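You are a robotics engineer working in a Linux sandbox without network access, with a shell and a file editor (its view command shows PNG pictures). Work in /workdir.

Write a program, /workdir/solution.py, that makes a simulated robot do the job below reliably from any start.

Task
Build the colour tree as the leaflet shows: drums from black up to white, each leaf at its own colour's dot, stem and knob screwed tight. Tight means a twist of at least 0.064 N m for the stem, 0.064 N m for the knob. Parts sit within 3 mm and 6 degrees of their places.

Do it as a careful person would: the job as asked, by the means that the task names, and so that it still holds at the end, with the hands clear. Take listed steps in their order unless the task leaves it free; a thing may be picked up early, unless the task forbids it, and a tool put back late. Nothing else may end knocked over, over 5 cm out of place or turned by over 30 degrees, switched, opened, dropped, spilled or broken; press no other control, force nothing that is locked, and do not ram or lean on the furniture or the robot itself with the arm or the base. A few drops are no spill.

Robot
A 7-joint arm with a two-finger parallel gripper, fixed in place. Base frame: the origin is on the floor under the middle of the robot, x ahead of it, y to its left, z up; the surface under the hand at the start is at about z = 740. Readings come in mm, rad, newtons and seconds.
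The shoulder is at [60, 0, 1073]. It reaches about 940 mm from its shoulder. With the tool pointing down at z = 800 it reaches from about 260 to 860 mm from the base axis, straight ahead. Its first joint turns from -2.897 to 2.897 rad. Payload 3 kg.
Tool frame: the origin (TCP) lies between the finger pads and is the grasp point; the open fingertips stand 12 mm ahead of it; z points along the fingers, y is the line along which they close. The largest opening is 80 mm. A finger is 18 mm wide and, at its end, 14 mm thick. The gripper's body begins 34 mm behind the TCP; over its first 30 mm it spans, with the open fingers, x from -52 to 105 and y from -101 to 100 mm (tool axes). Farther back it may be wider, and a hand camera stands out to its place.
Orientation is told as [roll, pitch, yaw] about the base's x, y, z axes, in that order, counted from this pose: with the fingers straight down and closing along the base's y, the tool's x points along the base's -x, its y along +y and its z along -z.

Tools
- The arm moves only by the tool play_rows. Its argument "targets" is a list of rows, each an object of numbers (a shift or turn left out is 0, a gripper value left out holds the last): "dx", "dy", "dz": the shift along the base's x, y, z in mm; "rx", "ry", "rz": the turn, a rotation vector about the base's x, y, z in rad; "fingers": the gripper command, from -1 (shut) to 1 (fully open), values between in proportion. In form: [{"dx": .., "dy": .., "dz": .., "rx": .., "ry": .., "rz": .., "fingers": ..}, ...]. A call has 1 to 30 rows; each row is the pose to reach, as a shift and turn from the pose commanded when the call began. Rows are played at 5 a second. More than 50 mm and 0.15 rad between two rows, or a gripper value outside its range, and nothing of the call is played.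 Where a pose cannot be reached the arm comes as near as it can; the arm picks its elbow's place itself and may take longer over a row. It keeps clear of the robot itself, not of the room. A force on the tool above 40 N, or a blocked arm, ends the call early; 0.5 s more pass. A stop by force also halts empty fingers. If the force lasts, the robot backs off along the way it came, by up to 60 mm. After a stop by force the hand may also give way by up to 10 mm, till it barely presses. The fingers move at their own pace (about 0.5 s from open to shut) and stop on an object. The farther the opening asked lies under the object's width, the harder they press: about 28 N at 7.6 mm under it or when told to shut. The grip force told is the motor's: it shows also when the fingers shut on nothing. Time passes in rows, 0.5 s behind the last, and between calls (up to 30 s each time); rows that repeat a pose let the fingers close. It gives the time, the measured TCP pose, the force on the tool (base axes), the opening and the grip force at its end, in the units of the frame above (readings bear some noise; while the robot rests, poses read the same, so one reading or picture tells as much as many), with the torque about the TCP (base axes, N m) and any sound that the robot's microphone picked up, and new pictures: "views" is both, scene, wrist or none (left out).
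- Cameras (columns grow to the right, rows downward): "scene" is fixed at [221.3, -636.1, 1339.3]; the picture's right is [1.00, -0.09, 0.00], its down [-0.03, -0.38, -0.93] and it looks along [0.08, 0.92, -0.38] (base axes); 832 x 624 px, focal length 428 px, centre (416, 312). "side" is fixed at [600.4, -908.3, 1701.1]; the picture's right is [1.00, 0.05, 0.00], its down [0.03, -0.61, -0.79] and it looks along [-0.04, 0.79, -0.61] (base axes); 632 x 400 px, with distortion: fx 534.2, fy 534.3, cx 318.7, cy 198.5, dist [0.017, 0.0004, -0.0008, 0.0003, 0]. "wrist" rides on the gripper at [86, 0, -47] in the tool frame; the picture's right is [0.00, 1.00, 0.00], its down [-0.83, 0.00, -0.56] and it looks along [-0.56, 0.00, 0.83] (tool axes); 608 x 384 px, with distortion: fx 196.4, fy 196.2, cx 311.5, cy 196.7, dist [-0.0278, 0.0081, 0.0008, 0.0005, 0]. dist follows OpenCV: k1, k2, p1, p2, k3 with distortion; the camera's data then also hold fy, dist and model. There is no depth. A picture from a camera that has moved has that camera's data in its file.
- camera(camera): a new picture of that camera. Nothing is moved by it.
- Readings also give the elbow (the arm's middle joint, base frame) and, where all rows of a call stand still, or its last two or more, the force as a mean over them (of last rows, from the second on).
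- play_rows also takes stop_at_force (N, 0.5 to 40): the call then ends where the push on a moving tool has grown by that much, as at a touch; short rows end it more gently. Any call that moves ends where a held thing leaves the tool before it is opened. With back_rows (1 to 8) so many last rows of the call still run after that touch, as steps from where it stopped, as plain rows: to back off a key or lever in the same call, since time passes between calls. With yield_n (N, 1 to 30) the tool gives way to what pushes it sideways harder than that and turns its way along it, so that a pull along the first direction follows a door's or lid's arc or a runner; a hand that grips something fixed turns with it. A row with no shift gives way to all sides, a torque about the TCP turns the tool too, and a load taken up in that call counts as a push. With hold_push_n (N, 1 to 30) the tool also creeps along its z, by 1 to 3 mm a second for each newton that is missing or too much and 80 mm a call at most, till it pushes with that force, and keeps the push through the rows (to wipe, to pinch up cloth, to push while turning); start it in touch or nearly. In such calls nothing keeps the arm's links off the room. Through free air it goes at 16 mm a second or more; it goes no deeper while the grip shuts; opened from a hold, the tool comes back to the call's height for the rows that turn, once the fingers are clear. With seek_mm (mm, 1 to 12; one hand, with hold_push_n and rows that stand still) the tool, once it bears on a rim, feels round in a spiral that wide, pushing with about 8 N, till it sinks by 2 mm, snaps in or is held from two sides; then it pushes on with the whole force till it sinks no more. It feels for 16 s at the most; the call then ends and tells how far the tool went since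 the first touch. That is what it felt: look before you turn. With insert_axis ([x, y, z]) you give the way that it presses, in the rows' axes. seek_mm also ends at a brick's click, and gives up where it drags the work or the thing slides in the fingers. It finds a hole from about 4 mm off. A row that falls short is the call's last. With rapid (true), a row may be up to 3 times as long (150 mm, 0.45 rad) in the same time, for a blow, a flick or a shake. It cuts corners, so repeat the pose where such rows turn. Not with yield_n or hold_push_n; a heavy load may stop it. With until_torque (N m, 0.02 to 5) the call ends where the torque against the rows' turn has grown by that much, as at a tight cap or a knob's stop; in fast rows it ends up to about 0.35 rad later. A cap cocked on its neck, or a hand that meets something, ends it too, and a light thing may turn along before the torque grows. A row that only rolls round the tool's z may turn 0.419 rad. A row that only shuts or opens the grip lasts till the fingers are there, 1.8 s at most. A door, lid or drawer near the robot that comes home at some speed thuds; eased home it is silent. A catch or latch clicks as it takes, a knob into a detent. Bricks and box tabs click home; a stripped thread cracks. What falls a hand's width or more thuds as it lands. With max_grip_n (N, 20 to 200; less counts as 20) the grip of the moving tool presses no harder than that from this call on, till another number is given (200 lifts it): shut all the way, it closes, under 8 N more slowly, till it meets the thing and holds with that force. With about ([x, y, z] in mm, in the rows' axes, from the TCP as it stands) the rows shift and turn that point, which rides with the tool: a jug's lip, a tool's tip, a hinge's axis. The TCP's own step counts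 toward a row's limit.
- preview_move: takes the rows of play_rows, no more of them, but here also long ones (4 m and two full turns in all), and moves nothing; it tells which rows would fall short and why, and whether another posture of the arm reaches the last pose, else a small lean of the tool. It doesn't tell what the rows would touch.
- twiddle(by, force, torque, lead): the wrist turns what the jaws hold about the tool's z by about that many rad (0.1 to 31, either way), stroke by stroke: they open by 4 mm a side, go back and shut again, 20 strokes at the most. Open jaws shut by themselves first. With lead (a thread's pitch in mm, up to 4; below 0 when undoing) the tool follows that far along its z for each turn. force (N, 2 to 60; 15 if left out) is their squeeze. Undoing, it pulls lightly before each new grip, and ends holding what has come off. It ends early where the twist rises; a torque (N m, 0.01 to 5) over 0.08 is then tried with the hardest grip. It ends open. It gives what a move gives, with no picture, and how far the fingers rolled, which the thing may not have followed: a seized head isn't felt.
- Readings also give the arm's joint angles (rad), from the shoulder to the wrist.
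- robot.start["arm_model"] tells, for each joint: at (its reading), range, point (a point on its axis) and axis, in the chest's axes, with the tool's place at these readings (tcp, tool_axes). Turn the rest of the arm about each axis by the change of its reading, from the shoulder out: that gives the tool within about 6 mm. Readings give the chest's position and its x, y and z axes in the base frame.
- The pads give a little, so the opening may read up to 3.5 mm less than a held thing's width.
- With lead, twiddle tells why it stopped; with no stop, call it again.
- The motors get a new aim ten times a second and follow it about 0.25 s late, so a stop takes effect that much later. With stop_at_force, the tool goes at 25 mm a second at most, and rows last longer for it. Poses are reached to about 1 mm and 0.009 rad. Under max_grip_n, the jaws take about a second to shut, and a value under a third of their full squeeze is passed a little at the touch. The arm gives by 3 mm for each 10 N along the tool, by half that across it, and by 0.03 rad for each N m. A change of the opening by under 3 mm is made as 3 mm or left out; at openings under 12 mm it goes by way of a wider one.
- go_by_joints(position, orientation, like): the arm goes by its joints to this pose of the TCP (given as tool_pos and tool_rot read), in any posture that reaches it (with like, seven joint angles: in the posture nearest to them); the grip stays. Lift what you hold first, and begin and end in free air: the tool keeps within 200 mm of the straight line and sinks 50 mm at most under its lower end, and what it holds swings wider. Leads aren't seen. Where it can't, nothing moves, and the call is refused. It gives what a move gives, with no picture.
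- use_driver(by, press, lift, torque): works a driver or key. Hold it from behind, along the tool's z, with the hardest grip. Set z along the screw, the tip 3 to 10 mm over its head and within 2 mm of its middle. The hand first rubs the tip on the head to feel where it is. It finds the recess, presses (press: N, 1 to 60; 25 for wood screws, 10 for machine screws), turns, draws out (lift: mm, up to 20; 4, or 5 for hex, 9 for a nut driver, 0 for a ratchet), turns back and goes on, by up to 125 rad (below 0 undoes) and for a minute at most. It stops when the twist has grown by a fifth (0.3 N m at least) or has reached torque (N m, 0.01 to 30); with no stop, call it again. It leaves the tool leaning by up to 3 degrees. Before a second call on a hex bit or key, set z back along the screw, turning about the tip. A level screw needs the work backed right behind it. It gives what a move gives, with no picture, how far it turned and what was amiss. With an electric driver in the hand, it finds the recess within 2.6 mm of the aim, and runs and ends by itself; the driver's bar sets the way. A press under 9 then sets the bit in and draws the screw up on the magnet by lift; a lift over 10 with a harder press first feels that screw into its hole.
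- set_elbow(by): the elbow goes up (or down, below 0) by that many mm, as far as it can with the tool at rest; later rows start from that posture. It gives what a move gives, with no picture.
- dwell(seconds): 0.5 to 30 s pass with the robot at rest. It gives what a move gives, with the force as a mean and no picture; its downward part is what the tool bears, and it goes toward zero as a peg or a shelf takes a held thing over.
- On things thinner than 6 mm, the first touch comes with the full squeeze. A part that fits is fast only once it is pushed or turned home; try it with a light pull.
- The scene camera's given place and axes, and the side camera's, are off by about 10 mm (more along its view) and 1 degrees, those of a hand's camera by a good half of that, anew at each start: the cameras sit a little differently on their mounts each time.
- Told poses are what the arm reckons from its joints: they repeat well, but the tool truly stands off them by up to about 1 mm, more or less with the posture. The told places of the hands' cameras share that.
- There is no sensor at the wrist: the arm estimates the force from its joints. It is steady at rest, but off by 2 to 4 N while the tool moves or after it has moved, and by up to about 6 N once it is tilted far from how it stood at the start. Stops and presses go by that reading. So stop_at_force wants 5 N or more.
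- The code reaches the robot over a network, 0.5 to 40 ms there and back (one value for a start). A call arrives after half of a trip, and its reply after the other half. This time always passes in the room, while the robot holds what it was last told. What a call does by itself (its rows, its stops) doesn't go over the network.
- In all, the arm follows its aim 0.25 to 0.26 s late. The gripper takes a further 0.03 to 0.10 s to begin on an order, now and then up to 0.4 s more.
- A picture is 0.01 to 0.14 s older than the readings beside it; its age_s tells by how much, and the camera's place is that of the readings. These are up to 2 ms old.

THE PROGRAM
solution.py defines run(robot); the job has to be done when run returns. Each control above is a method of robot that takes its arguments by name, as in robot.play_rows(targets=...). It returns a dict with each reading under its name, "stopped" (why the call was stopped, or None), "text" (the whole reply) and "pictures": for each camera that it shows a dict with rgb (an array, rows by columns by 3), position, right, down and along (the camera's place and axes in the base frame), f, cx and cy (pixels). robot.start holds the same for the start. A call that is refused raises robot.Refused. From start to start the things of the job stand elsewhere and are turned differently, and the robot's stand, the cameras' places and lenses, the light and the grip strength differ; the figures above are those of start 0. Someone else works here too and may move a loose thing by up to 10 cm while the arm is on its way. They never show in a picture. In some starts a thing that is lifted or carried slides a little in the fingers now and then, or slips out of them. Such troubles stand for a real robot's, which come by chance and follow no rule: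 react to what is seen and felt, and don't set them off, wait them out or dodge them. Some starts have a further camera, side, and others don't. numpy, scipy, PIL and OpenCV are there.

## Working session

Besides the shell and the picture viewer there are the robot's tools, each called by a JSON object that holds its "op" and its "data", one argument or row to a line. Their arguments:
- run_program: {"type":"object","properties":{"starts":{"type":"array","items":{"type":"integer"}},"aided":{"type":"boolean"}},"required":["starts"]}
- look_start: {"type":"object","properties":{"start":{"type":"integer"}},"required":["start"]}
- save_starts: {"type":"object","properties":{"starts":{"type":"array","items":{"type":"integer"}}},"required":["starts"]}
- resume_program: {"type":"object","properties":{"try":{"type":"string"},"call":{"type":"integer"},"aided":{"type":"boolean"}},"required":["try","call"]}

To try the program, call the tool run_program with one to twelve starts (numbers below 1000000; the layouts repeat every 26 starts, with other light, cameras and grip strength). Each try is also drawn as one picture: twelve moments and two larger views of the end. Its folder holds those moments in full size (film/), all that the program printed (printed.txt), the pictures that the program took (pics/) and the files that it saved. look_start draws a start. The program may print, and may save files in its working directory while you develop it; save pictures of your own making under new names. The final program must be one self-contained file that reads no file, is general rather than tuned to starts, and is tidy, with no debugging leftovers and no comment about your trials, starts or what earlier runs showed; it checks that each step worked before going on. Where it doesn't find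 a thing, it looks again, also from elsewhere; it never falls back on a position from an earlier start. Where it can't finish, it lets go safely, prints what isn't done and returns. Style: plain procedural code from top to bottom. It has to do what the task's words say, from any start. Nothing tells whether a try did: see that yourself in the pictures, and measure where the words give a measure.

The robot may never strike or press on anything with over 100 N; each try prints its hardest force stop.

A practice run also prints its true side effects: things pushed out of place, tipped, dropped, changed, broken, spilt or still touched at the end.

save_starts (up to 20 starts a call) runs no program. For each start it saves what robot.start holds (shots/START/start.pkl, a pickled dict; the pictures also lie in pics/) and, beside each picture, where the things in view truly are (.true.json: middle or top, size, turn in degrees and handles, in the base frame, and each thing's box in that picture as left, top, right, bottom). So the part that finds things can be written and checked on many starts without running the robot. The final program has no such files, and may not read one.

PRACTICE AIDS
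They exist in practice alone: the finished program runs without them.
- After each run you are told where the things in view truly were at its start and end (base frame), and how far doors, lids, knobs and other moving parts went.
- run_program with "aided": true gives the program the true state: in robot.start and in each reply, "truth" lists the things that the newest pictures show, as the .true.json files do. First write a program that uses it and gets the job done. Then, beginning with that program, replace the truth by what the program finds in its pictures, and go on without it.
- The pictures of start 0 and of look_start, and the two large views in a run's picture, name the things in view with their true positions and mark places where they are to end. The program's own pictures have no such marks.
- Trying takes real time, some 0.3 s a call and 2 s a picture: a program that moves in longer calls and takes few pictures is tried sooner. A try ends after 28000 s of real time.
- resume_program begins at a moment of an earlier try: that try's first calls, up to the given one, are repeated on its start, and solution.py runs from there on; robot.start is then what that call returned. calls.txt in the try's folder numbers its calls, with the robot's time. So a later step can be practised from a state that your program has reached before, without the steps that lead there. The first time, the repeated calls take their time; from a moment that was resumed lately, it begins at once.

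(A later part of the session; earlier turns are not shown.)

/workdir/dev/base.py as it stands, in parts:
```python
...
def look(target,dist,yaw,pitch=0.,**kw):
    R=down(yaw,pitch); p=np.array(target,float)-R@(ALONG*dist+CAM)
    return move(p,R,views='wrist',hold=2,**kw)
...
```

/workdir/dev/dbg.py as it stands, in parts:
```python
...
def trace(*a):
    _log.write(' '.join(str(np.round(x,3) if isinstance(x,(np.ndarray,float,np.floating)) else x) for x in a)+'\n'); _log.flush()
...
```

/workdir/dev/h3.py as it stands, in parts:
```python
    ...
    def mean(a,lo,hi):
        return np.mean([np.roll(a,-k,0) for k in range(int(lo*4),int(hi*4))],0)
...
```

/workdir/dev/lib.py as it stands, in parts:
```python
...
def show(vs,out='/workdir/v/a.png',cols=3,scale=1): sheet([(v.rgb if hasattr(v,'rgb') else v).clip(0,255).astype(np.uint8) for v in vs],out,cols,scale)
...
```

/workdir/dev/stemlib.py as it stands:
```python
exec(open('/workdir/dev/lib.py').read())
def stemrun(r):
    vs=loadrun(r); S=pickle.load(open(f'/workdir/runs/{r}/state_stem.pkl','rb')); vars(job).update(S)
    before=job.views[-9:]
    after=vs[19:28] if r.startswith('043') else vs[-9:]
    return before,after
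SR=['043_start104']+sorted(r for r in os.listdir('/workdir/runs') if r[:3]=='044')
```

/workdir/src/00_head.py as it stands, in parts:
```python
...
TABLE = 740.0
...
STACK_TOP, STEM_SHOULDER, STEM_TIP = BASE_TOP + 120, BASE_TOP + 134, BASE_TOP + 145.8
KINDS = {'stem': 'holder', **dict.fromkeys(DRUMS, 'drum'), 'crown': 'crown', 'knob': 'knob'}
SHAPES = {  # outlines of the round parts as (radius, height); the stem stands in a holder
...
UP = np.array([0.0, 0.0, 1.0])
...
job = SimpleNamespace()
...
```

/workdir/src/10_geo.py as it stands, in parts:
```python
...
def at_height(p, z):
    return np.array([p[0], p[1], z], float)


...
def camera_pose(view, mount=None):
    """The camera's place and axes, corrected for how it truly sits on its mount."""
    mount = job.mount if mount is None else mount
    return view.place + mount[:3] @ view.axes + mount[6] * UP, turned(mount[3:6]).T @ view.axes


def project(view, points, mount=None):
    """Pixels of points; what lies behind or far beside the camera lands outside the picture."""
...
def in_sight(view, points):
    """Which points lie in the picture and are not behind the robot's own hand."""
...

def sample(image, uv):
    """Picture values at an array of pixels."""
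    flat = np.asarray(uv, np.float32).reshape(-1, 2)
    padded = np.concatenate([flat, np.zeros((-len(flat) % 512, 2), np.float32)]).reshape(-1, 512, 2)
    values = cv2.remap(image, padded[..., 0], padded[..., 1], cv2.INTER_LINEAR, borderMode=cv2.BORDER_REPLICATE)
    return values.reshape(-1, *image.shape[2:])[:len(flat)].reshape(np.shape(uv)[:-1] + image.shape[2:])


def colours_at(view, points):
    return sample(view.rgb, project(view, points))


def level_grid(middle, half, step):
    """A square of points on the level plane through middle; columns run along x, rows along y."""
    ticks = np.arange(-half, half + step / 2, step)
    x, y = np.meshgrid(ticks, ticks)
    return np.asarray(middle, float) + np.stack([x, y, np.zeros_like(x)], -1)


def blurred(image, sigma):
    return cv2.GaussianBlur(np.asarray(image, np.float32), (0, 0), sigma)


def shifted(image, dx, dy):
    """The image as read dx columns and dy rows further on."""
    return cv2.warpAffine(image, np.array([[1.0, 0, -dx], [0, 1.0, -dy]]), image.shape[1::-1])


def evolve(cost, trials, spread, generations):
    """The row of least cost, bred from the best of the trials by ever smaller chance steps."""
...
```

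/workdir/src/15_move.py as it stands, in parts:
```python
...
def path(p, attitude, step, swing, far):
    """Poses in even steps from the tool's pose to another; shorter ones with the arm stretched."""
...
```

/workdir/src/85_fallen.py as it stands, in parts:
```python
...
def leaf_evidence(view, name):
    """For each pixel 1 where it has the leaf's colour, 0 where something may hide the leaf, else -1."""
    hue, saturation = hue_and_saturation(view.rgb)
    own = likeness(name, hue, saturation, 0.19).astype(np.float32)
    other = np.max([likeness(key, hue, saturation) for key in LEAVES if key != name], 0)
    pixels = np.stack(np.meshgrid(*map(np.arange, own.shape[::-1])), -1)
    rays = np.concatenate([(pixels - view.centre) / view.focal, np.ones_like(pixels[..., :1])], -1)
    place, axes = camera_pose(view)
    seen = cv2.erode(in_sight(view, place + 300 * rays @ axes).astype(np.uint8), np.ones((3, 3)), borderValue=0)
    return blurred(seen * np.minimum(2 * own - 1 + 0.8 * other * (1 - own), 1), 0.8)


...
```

View /workdir/v/a.png

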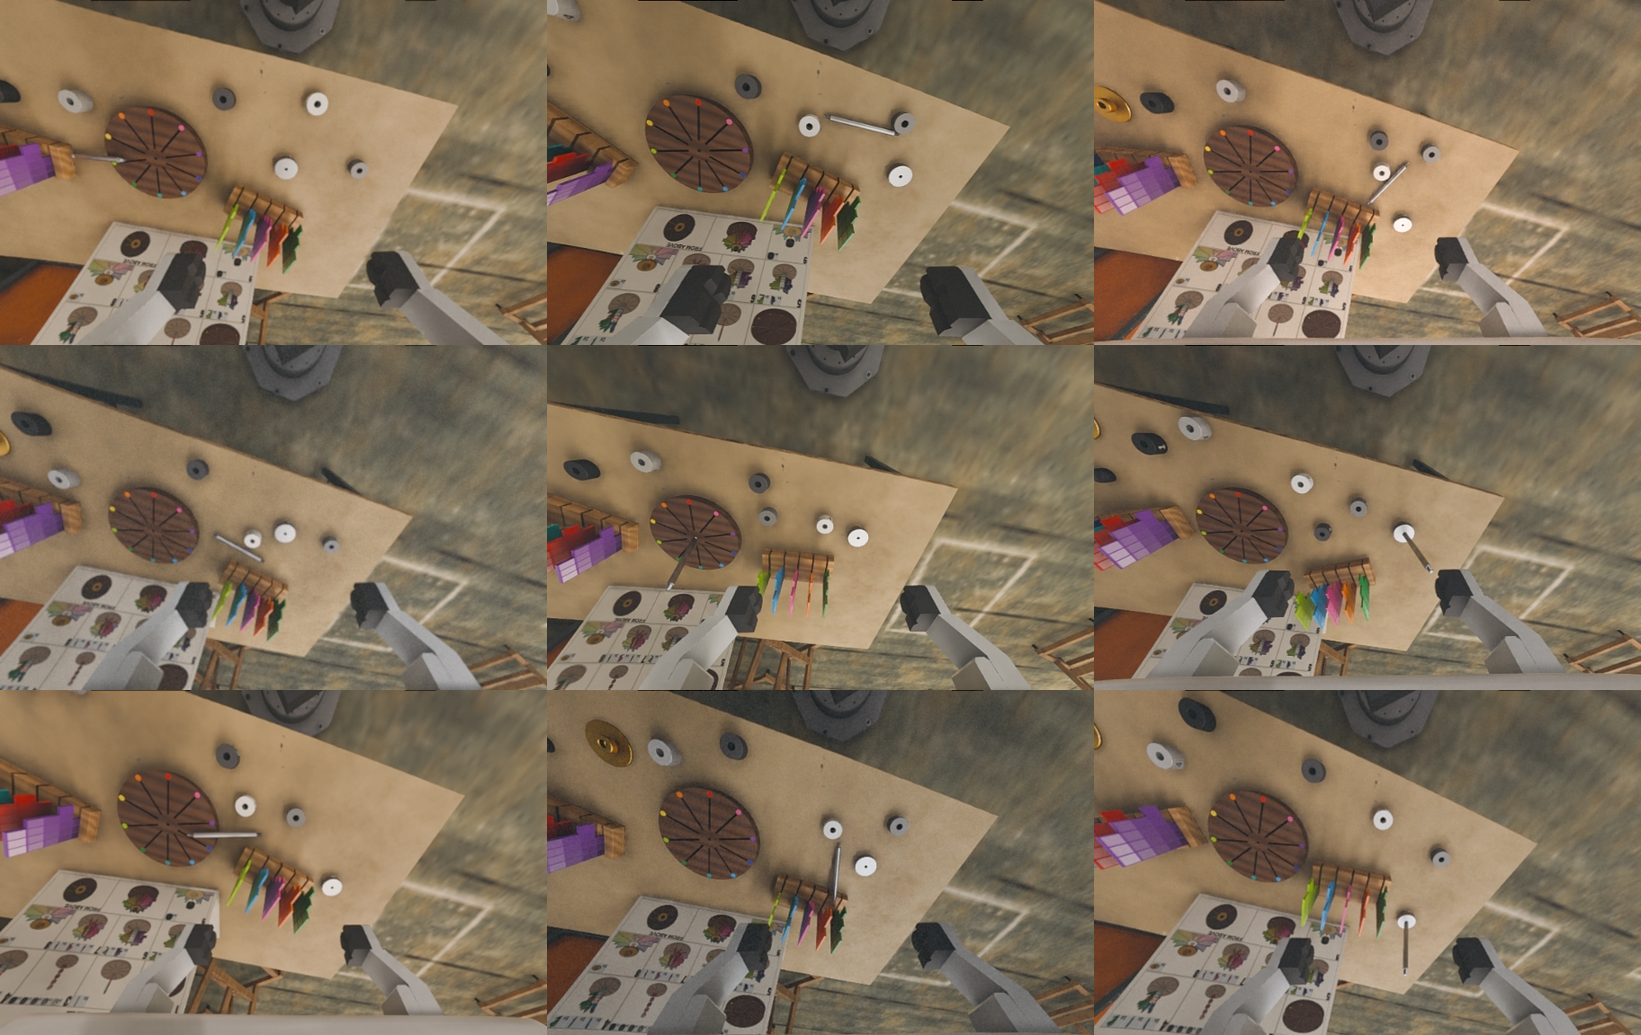

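```bash
cd /workdir && cat > src/77_stem.py <<'E'
# ---------------------------------------------------------------- picking up a fallen stem
# Its pose is its middle and its axis.

def changes(view, before):
    """For each pixel, from 0 to 1, how much it differs from an earlier picture from about the same place."""
    pixels, rays = pixel_rays(view)
    points = view.place + rays * 400
    then = sample(np.log(before.rgb + 12), pixels + project(before, points) - project(view, points))
    now, then = blurred(np.log(view.rgb + 12), 0.7), blurred(then, 0.7)
    differences = [np.linalg.norm(now - shifted(then, dx, dy), axis=2) for dx, dy in product((-1, 0, 1), repeat=2)]
    return np.clip(blurred(np.min(differences, 0), 1) / 0.15 - 0.4, 0, 1)


def find_loose_stem(views):
    """The pose in which the stem best explains what has changed since the first survey, or None."""
    changed = [changes(view, before) for view, before in zip(views, job.first_survey)]
    holder = job.parts['stem']

    def change_at(points):
        seen = [in_sight(view, points) * (300 / np.linalg.norm(points - view.place, axis=-1)) ** 2 for view in views]
        total = sum(weight * sample(image, project(view, points)) for view, image, weight in zip(views, changed, seen))
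        return total / (sum(seen) + 0.1) * (np.linalg.norm((points - holder)[..., :2], axis=-1) > 15)

    def points_of(trials, spots):
        axis = trials[:, 3:] / np.linalg.norm(trials[:, 3:], axis=1, keepdims=True)
        return trials[:, None, :3] + spots[:, None] * axis[:, None], axis[:, None]

    def change_cost(trials):
        return -change_at(points_of(trials, np.linspace(-70, 70, 15))[0]).mean(1)

    def outline_cost(trials):
        (points, axis), total, count = points_of(trials, STEM_OUTLINE[:, 0]), 0.0, 0.1
        for view in views:
            side = np.cross(axis, points - view.place)
            side /= np.linalg.norm(side, axis=2, keepdims=True)
            weight = in_sight(view, points) * (300 / np.linalg.norm(points - view.place, axis=2)) ** 4
            rim, out = points + side * STEM_OUTLINE[:, 1:2], side * STEM_OUTLINE[:, 2:3] + axis * STEM_OUTLINE[:, 3:]
            step = np.linalg.norm(np.log((colours_at(view, rim - out) + 12) / (colours_at(view, rim + out) + 12)), axis=2)
            total, count = total + weight * step / (step + 0.25), count + weight
        return -(total / count).mean(1)

    grid = (level_grid(at_height(job.base, TABLE), 600, 6.0) + np.arange(6, 110, 12)[:, None, None, None] * UP).reshape(-1, 3)
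    likely = grid[np.argsort(-change_at(grid))[:400]]
    spread = np.array([5, 5, 5, 0.1, 0.1, 0.1])
    trials = np.c_[np.repeat(likely, 20, 0), Rotation.random(8000, 1).as_matrix()[:, 0]]
    first = evolve(change_cost, trials, 1.5 * spread, 14)
    best = evolve(lambda rows: outline_cost(rows) + 0.2 * change_cost(rows), np.tile(first, (30, 1)), 0.5 * spread, 20)
    trace('rod', first, best, change_cost(best[None]), outline_cost(best[None]))
    return (best[:3], best[3:] / np.linalg.norm(best[3:]) * np.sign(best[5])) if change_cost(best[None])[0] < -0.3 else None


E
python3 - <<'E'
import sys
sys.path.insert(0,'/workdir/dev'); from ed import *
sub('src/10_geo.py','''def sample(image, uv):''','''def pixel_rays(view):
    """All pixels of a view, and about the ways in which they look."""
    pixels = np.stack(np.meshgrid(*map(np.arange, view.rgb.shape[1::-1])), -1)
    rays = np.concatenate([(pixels - view.centre) / view.focal, np.ones_like(pixels[..., :1])], -1)
    return pixels, rays @ camera_pose(view)[1]


def sample(image, uv):''')
sub('src/85_fallen.py','''    pixels = np.stack(np.meshgrid(*map(np.arange, own.shape[::-1])), -1)
    rays = np.concatenate([(pixels - view.centre) / view.focal, np.ones_like(pixels[..., :1])], -1)
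    place, axes = camera_pose(view)
    seen = cv2.erode(in_sight(view, place + 300 * rays @ axes).astype(np.uint8), np.ones((3, 3)), borderValue=0)
''','''    seen = in_sight(view, camera_pose(view)[0] + 300 * pixel_rays(view)[1])
    seen = cv2.erode(seen.astype(np.uint8), np.ones((3, 3)), borderValue=0)
''')
sub('src/00_head.py',"KINDS = {","""STEM_OUTLINE = np.array(  # along the stem and across it, then a step outward across and along
    [(along, side * 5.5, side * 1.6, 0) for along in range(-63, 64, 9) for side in (-1, 1)]
    + [(end * along, side * across, side * out, end * (1.6 - out)) for end in (-1, 1) for side in (-1, 1)
       for along, across, out in ((67, 4.5, 0), (71, 3.2, 1.6), (76, 3.2, 1.6), (79, 1, 0))])
KINDS = {""")
E
python3 - <<'E'
exec(open('/workdir/dev/stemlib.py').read())
ims=[]
for r in SR:
    b,a=stemrun(r); job.first_survey=b; t=time.time()
    pose=find_loose_stem(a); print(r,time.time()-t)
    if pose is None: continue
    for v in sorted(a,key=lambda v:np.linalg.norm(v.place-pose[0])+1000*(not in_sight(v,pose[0])))[:2]:
        k=4;h=50; im=cv2.resize((255*(v.rgb/255)**0.7).astype(np.uint8),None,fx=k,fy=k,interpolation=cv2.INTER_CUBIC)
        side=np.cross(pose[1],pose[0]-v.place); side/=np.linalg.norm(side)
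        for q in (project(v,pose[0]+STEM_OUTLINE[:,:1]*pose[1]+STEM_OUTLINE[:,1:2]*side)+0.5)*k-0.5: cv2.circle(im,tuple(q.round().astype(int)),1,(0,255,255),-1)
        u,w=(project(v,pose[0])*k).astype(int); ims.append(np.pad(im,((400,400),(400,400),(0,0)))[w+400-h*k:w+400+h*k,u+400-h*k:u+400+h*k])
show(ims,cols=5,scale=0.85)
E
```

```text
rod [661.878 204.544 759.011   0.682  -0.46   -0.296] [666.01  205.095 766.24    0.828  -0.505  -0.247] [-0.961] [-0.577]
043_start104 4.1057610511779785
rod [176.909 436.592 800.16   -0.415   0.501  -0.663] [181.685 429.647 800.984  -0.407   0.528  -0.742] [-0.928] [-0.55]
044_start107 4.109821319580078
rod [299.802 534.104 756.855  -1.166  -0.613   0.232] [289.616 536.733 747.875  -1.174  -0.51    0.006] [-0.959] [-0.587]
044_start110 4.024270057678223
rod [429.564 529.922 756.838   0.702  -1.359   0.121] [436.879 529.869 748.924   0.811  -1.449   0.033] [-0.964] [-0.532]
044_start111 3.8239047527313232
rod [655.103 329.325 837.569   0.12   -0.321  -1.235] [655.11  329.43  836.618   0.149  -0.308  -1.224] [-0.806] [-0.542]
044_start112 3.447319746017456
rod [458.253 828.757 875.169  -0.012  -1.072   0.441] [461.082 831.879 876.157   0.096  -0.991   0.574] [-0.829] [-0.08]
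044_start113 3.793233633041382
rod [383.947 359.696 769.605   0.97   -0.661   0.423] [385.959 355.248 770.854   0.915  -0.608   0.333] [-0.95] [-0.675]
044_start114 3.2348203659057617
rod [313.122 517.245 767.163   0.533   0.915   0.256] [314.964 521.873 763.964   0.592   0.999   0.306] [-0.96] [-0.568]
044_start115 3.7754838466644287
rod [ 569.623 -231.479  844.55     0.321   -0.582   -0.599] [ 564.937 -228.277  848.478    0.337   -0.576   -0.593] [-0.864] [-0.213]
044_start116 4.046689987182617
```

View /workdir/v/a.png

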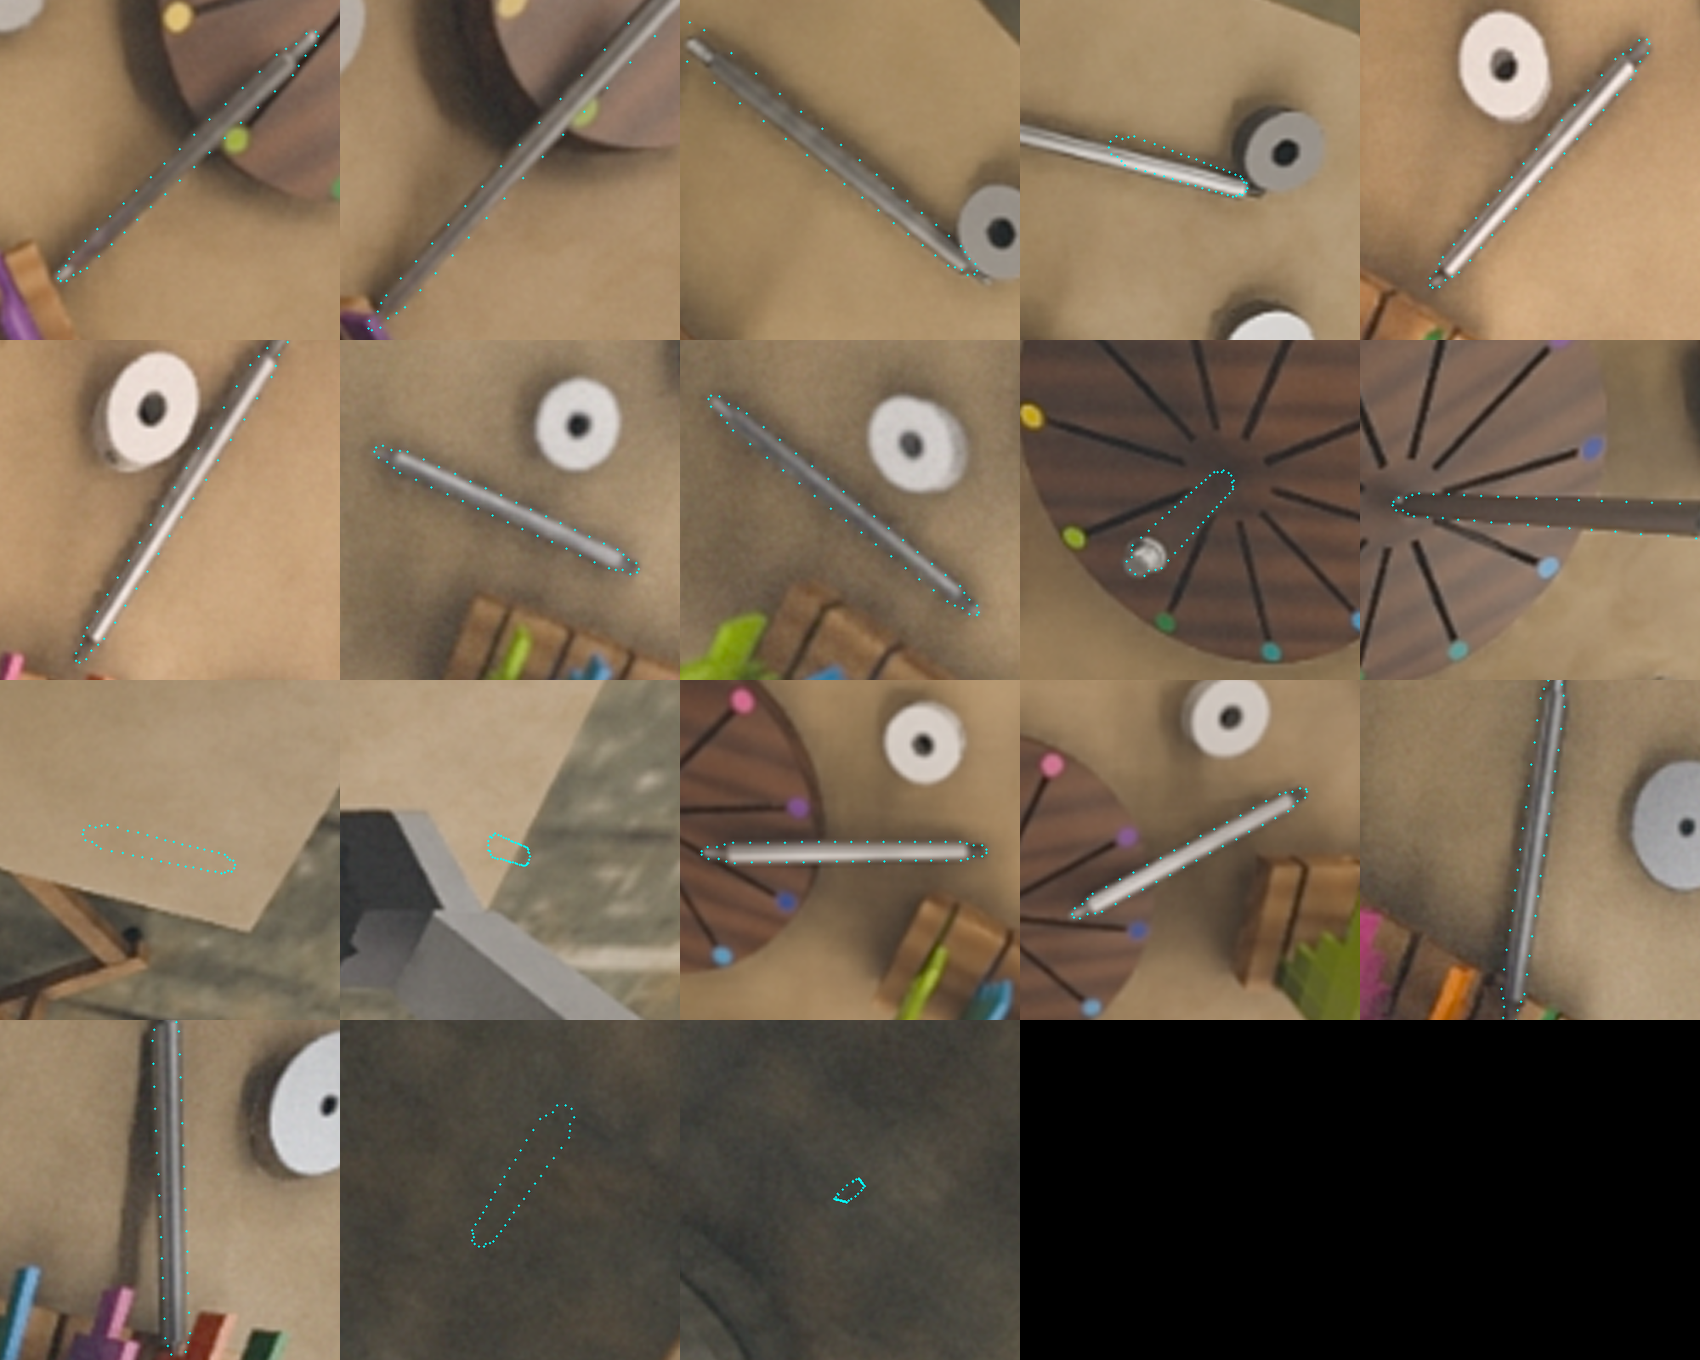

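```bash
cd /workdir && wc -l src/*.py && cat mk.sh && cat src/00_head.py src/77_stem.py src/90_main.py
```

```text
    74 src/00_head.py
   144 src/10_geo.py
   207 src/15_move.py
   116 src/20_base.py
    39 src/30_survey.py
   175 src/40_round.py
   226 src/50_leaves.py
   103 src/60_room.py
   208 src/70_rounds.py
   124 src/75_strays.py
    51 src/77_stem.py
   242 src/80_planting.py
   377 src/85_fallen.py
    79 src/90_main.py
  2165 total
#!/bin/bash
# mk.sh [experiment]  : builds solution.py with the debug helpers
cd /workdir; cat src/[0-9]*.py dev/dbg.py $1 > solution.py; python3 -m py_compile solution.py
"""Builds the colour tree: stem, five drums, ten leaves, crown disc and knob.

Everything is found with the wrist camera, which is first calibrated on the dots of the base.
Lengths are in mm and angles in rad. A hand attitude is (yaw, pitch, roll): at zero pitch and
roll the fingers point down, and the camera looks from behind them along the yaw.
"""
from itertools import product
from types import SimpleNamespace

import cv2
import numpy as np
from scipy.ndimage import distance_transform_edt, gaussian_filter1d, map_coordinates
from scipy.optimize import least_squares, linear_sum_assignment
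from scipy.spatial import cKDTree
from scipy.spatial.transform import Rotation

TABLE = 740.0
BASE_TOP, BASE_RADIUS = TABLE + 24, 104.0
DOT_Z, DOT_RING, DOT_RADIUS = BASE_TOP + 0.4, 98.0, 5.25
DOTS = {  # counter-clockwise round the base, with their usual look
    'green': (25, 81, 37), 'teal': (21, 100, 101), 'light blue': (32, 113, 165),
    'dark blue': (30, 48, 107), 'purple': (85, 48, 109), 'pink': (175, 56, 100),
    'red': (144, 18, 6), 'orange': (162, 67, 6), 'yellow': (154, 123, 11), 'lime': (91, 111, 16)}
DOT_ANGLES = np.arange(10) * np.pi / 5
LEAVES = {  # in the leaflet's order, with the cells of each row from the top down
    'light blue': (3, 5, 4, 3, 2), 'teal': (3, 4, 4, 3, 2), 'green': (3, 4, 5, 3, 2),
    'dark blue': (3, 3, 4, 5, 4), 'lime': (4, 5, 3, 2, 1), 'purple': (3, 4, 4, 5, 3),
    'yellow': (5, 4, 3, 2, 1), 'pink': (4, 5, 4, 3, 2), 'red': (3, 4, 5, 4, 2),
    'orange': (3, 5, 4, 2, 1)}

CELL, ROW, FOOT_LENGTH, LEAF_HEIGHT, LEAF_HALF = 17.0, 24.0, 68.0, 133.0, 2.0
RACK_FLOOR, RACK_TOP, RACK_PITCH = TABLE + 6, TABLE + 26, 38.0
SLOT_FLOOR, SLOT_START = BASE_TOP - 14, 22.5
DRUMS = ('black drum', 'dark grey drum', 'mid grey drum', 'pale grey drum', 'white drum')
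DRUM_HEIGHT = 24.0
STACK_TOP, STEM_SHOULDER, STEM_TIP = BASE_TOP + 120, BASE_TOP + 134, BASE_TOP + 145.8
STEM_OUTLINE = np.array(  # along the stem and across it, then a step outward across and along
    [(along, side * 5.5, side * 1.6, 0) for along in range(-63, 64, 9) for side in (-1, 1)]
    + [(end * along, side * across, side * out, end * (1.6 - out)) for end in (-1, 1) for side in (-1, 1)
       for along, across, out in ((67, 4.5, 0), (71, 3.2, 1.6), (76, 3.2, 1.6), (79, 1, 0))])
KINDS = {'stem': 'holder', **dict.fromkeys(DRUMS, 'drum'), 'crown': 'crown', 'knob': 'knob'}
SHAPES = {  # outlines of the round parts as (radius, height); the stem stands in a holder
    'drum': ((19.8, 0), (19.8, 24)), 'knob': ((13.9, 0), (15.1, 13.5), (13.4, 19), (7, 23)),
    'holder': ((25.5, 0), (25.5, 20)), 'crown': ((35.8, 0), (35.8, 3.5))}
CIRCLES = {'drum': ((19.8, 24), (6.2, 24)), 'crown': ((14, 14), (6.3, 14)), 'knob': (), 'holder': ()}  # edges on top
BULKS = {'drum': (19.8, 24), 'crown': (35.8, 3.5), 'knob': (14.5, 21)}  # radius, length
TINTS = {'drum': (0.25, 0.63), 'crown': (-0.1, -0.4), 'knob': (0.25, 0.63)}  # log green and blue to red, against the table
GRIPS = {'holder': (137, 11), 'drum': (15, 38), 'crown': (17, 27), 'knob': (16, 28)}  # height, width
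LEAF_GRIP, GRIP_OUT = 118.0, 37.0  # from a leaf's foot, and from its straight edge
FACE_GRIP = np.diag([1.0, -1.0, -1.0])  # the tool's axes in a leaf's frame
LOOSE_GRIP = 6.5  # an opening that keeps a leaf upright without holding it
OVERHANG, SIDE_LIFT = 38.0, 170.0
TWIST, THREAD_TURNS = 0.1, {'stem': 4, 'knob': 6}  # N m; turns from the first thread to tight
SWEEP = ((0, 3, 0), (-1.5, 3, 0.05), (-3, 3, 0.1), (-3, 2, 0.15), (-3, 0.5, 0.15), (-3, -0.5, 0.15),
         (-2, -1, 0.15), (-1, -1.2, 0.15), (0, -1.2, 0.15), (1, -1.5, 0.15), (2, -1.7, 0.15), (2, -1.7, 0.15),
         (1, -2, 0.12), (1, -2, 0.09), (1, -2, 0.06), (1, -2, 0.03), (1, -2, 0), (0, -2.5, 0), (0, -2.5, 0))

SHOULDER = np.array([60.0, 0.0, 1073.0])
CAMERA_IN_TOOL = np.array([85.8, 0.0, -46.8])
CAMERA_AXIS = np.array([-0.562, 0.0, 0.827])
FINGER = [(x, out, z, 5) for x in (-4, 4) for out in (5, 9) for z in (7, 0)] + [(0, -4, 5, 4), (0, 10, -10, 10), (0, 13, -22, 13)]
HAND = [(0, y, z, 28) for y in range(-76, 77, 19) for z in (-59, -90)] + [  # balls (x, y, z, radius)
    (88, 0, -52, 22), (55, 0, -72, 14), (-34, 0, -56, 18), (0, 0, -135, 52), (0, 0, -200, 70)]
UP = np.array([0.0, 0.0, 1.0])
CLEAR, HIGH = TABLE + 215, TABLE + 335  # heights that clear the tree, and also the leaflet
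SPARE = 20.0

job = SimpleNamespace()


class Stuck(Exception):
    """A step can't be finished."""


# ---------------------------------------------------------------- picking up a fallen stem
# Its pose is its middle and its axis.

def changes(view, before):
    """For each pixel, from 0 to 1, how much it differs from an earlier picture from about the same place."""
    pixels, rays = pixel_rays(view)
    points = view.place + rays * 400
    then = sample(np.log(before.rgb + 12), pixels + project(before, points) - project(view, points))
    now, then = blurred(np.log(view.rgb + 12), 0.7), blurred(then, 0.7)
    differences = [np.linalg.norm(now - shifted(then, dx, dy), axis=2) for dx, dy in product((-1, 0, 1), repeat=2)]
    return np.clip(blurred(np.min(differences, 0), 1) / 0.15 - 0.4, 0, 1)


def find_loose_stem(views):
    """The pose in which the stem best explains what has changed since the first survey, or None."""
    changed = [changes(view, before) for view, before in zip(views, job.first_survey)]
    holder = job.parts['stem']

    def change_at(points):
        seen = [in_sight(view, points) * (300 / np.linalg.norm(points - view.place, axis=-1)) ** 2 for view in views]
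        total = sum(weight * sample(image, project(view, points)) for view, image, weight in zip(views, changed, seen))
        return total / (sum(seen) + 0.1) * (np.linalg.norm((points - holder)[..., :2], axis=-1) > 15)

    def points_of(trials, spots):
        axis = trials[:, 3:] / np.linalg.norm(trials[:, 3:], axis=1, keepdims=True)
        return trials[:, None, :3] + spots[:, None] * axis[:, None], axis[:, None]

    def change_cost(trials):
        return -change_at(points_of(trials, np.linspace(-70, 70, 15))[0]).mean(1)

    def outline_cost(trials):
        (points, axis), total, count = points_of(trials, STEM_OUTLINE[:, 0]), 0.0, 0.1
        for view in views:
            side = np.cross(axis, points - view.place)
            side /= np.linalg.norm(side, axis=2, keepdims=True)
            weight = in_sight(view, points) * (300 / np.linalg.norm(points - view.place, axis=2)) ** 4
            rim, out = points + side * STEM_OUTLINE[:, 1:2], side * STEM_OUTLINE[:, 2:3] + axis * STEM_OUTLINE[:, 3:]
            step = np.linalg.norm(np.log((colours_at(view, rim - out) + 12) / (colours_at(view, rim + out) + 12)), axis=2)
            total, count = total + weight * step / (step + 0.25), count + weight
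        return -(total / count).mean(1)

    grid = (level_grid(at_height(job.base, TABLE), 600, 6.0) + np.arange(6, 110, 12)[:, None, None, None] * UP).reshape(-1, 3)
    likely = grid[np.argsort(-change_at(grid))[:400]]
    spread = np.array([5, 5, 5, 0.1, 0.1, 0.1])
    trials = np.c_[np.repeat(likely, 20, 0), Rotation.random(8000, 1).as_matrix()[:, 0]]
    first = evolve(change_cost, trials, 1.5 * spread, 14)
    best = evolve(lambda rows: outline_cost(rows) + 0.2 * change_cost(rows), np.tile(first, (30, 1)), 0.5 * spread, 20)
    trace('rod', first, best, change_cost(best[None]), outline_cost(best[None]))
    return (best[:3], best[3:] / np.linalg.norm(best[3:]) * np.sign(best[5])) if change_cost(best[None])[0] < -0.3 else None


# ---------------------------------------------------------------- the job

def put_back():
    """Sets a part that is still held down on the table, or the stem in its holder."""
    if job.reply['grip_force'] < 5 or job.opening < 1:
        return
    if job.part in LEAVES:
        lay_leaf_down(job.part)
    elif job.part == 'stem':
        p = job.parts['stem'] + 8 * UP - job.tool @ job.held
        travel(p + 30 * UP, job.attitude)
        move(p - 2 * UP, step=3, stop_at_force=6)
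        let_go(job.opening + 12)
    else:
        set_down(job.part, job.pitch, job.held[2])


def install(name):
    fit = fit_leaf_in_base if name in LEAVES else {'stem': fit_stem, 'knob': fit_knob}.get(name, fit_on_stem)
    job.part = name
    trace('=====', name, job.reply['time_s']); job.now = name; dump_state('state_%s.pkl' % name)
    for _ in range(3):
        if fit(name):
            job.done.append(name)
            return
        put_back()
    raise Stuck(f"the {name}{' leaf' * (name in LEAVES)} could not be fitted")


def missing_leaves():
    """Goes round the tree; a leaf that is missing from it no longer counts as done."""
    trace('=====', 'check', job.reply['time_s']); job.now = 'check'; dump_state('state_check.pkl')
    missing = [name for name in DOTS if not stands_upright(name)]
    job.done = [name for name in job.done if name not in missing]
    return missing


def plant_leaves():
    """Fits the leaves, and those again that have come out in the meantime."""
    for _ in range(3):
        for name in LEAVES:
            if name not in job.done:
                install(name)
        if not missing_leaves():
            return
    raise Stuck('the leaves do not stay in')


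def withdraw():
    """Puts down whatever is still held, and takes the hand clear of the table."""
    try:
        put_back()
    except Exception as trouble:
        print(f'Could not put the part back: {trouble}.')
        move(at_height(job.tcp, TABLE + 15), step=4, stop_at_force=6)
        let_go(min(80, job.opening + 12))
    move(at_height(job.tcp, max(HIGH, job.tcp[2])), far=True)


def run(robot):
    job.robot, job.mount, job.part = robot, np.zeros(7), None
    job.parts, job.lights, job.slots, job.home, job.done = {}, {}, {}, {}, []
    note(robot.start)
    try:
        take_stock(find_base())
        for name in ('stem', *DRUMS):
            install(name)
        plant_leaves()
        install('crown')
        install('knob')
        missing_leaves()
    except Exception as trouble:
        print(f'Stopped: {trouble}.')
        import traceback; trace(traceback.format_exc())
    withdraw()
    left = [name for name in ('stem', *DRUMS, *LEAVES, 'crown', 'knob') if name not in job.done]
    print('Not done: ' + ', '.join(left) if left else 'The colour tree is built.')
```

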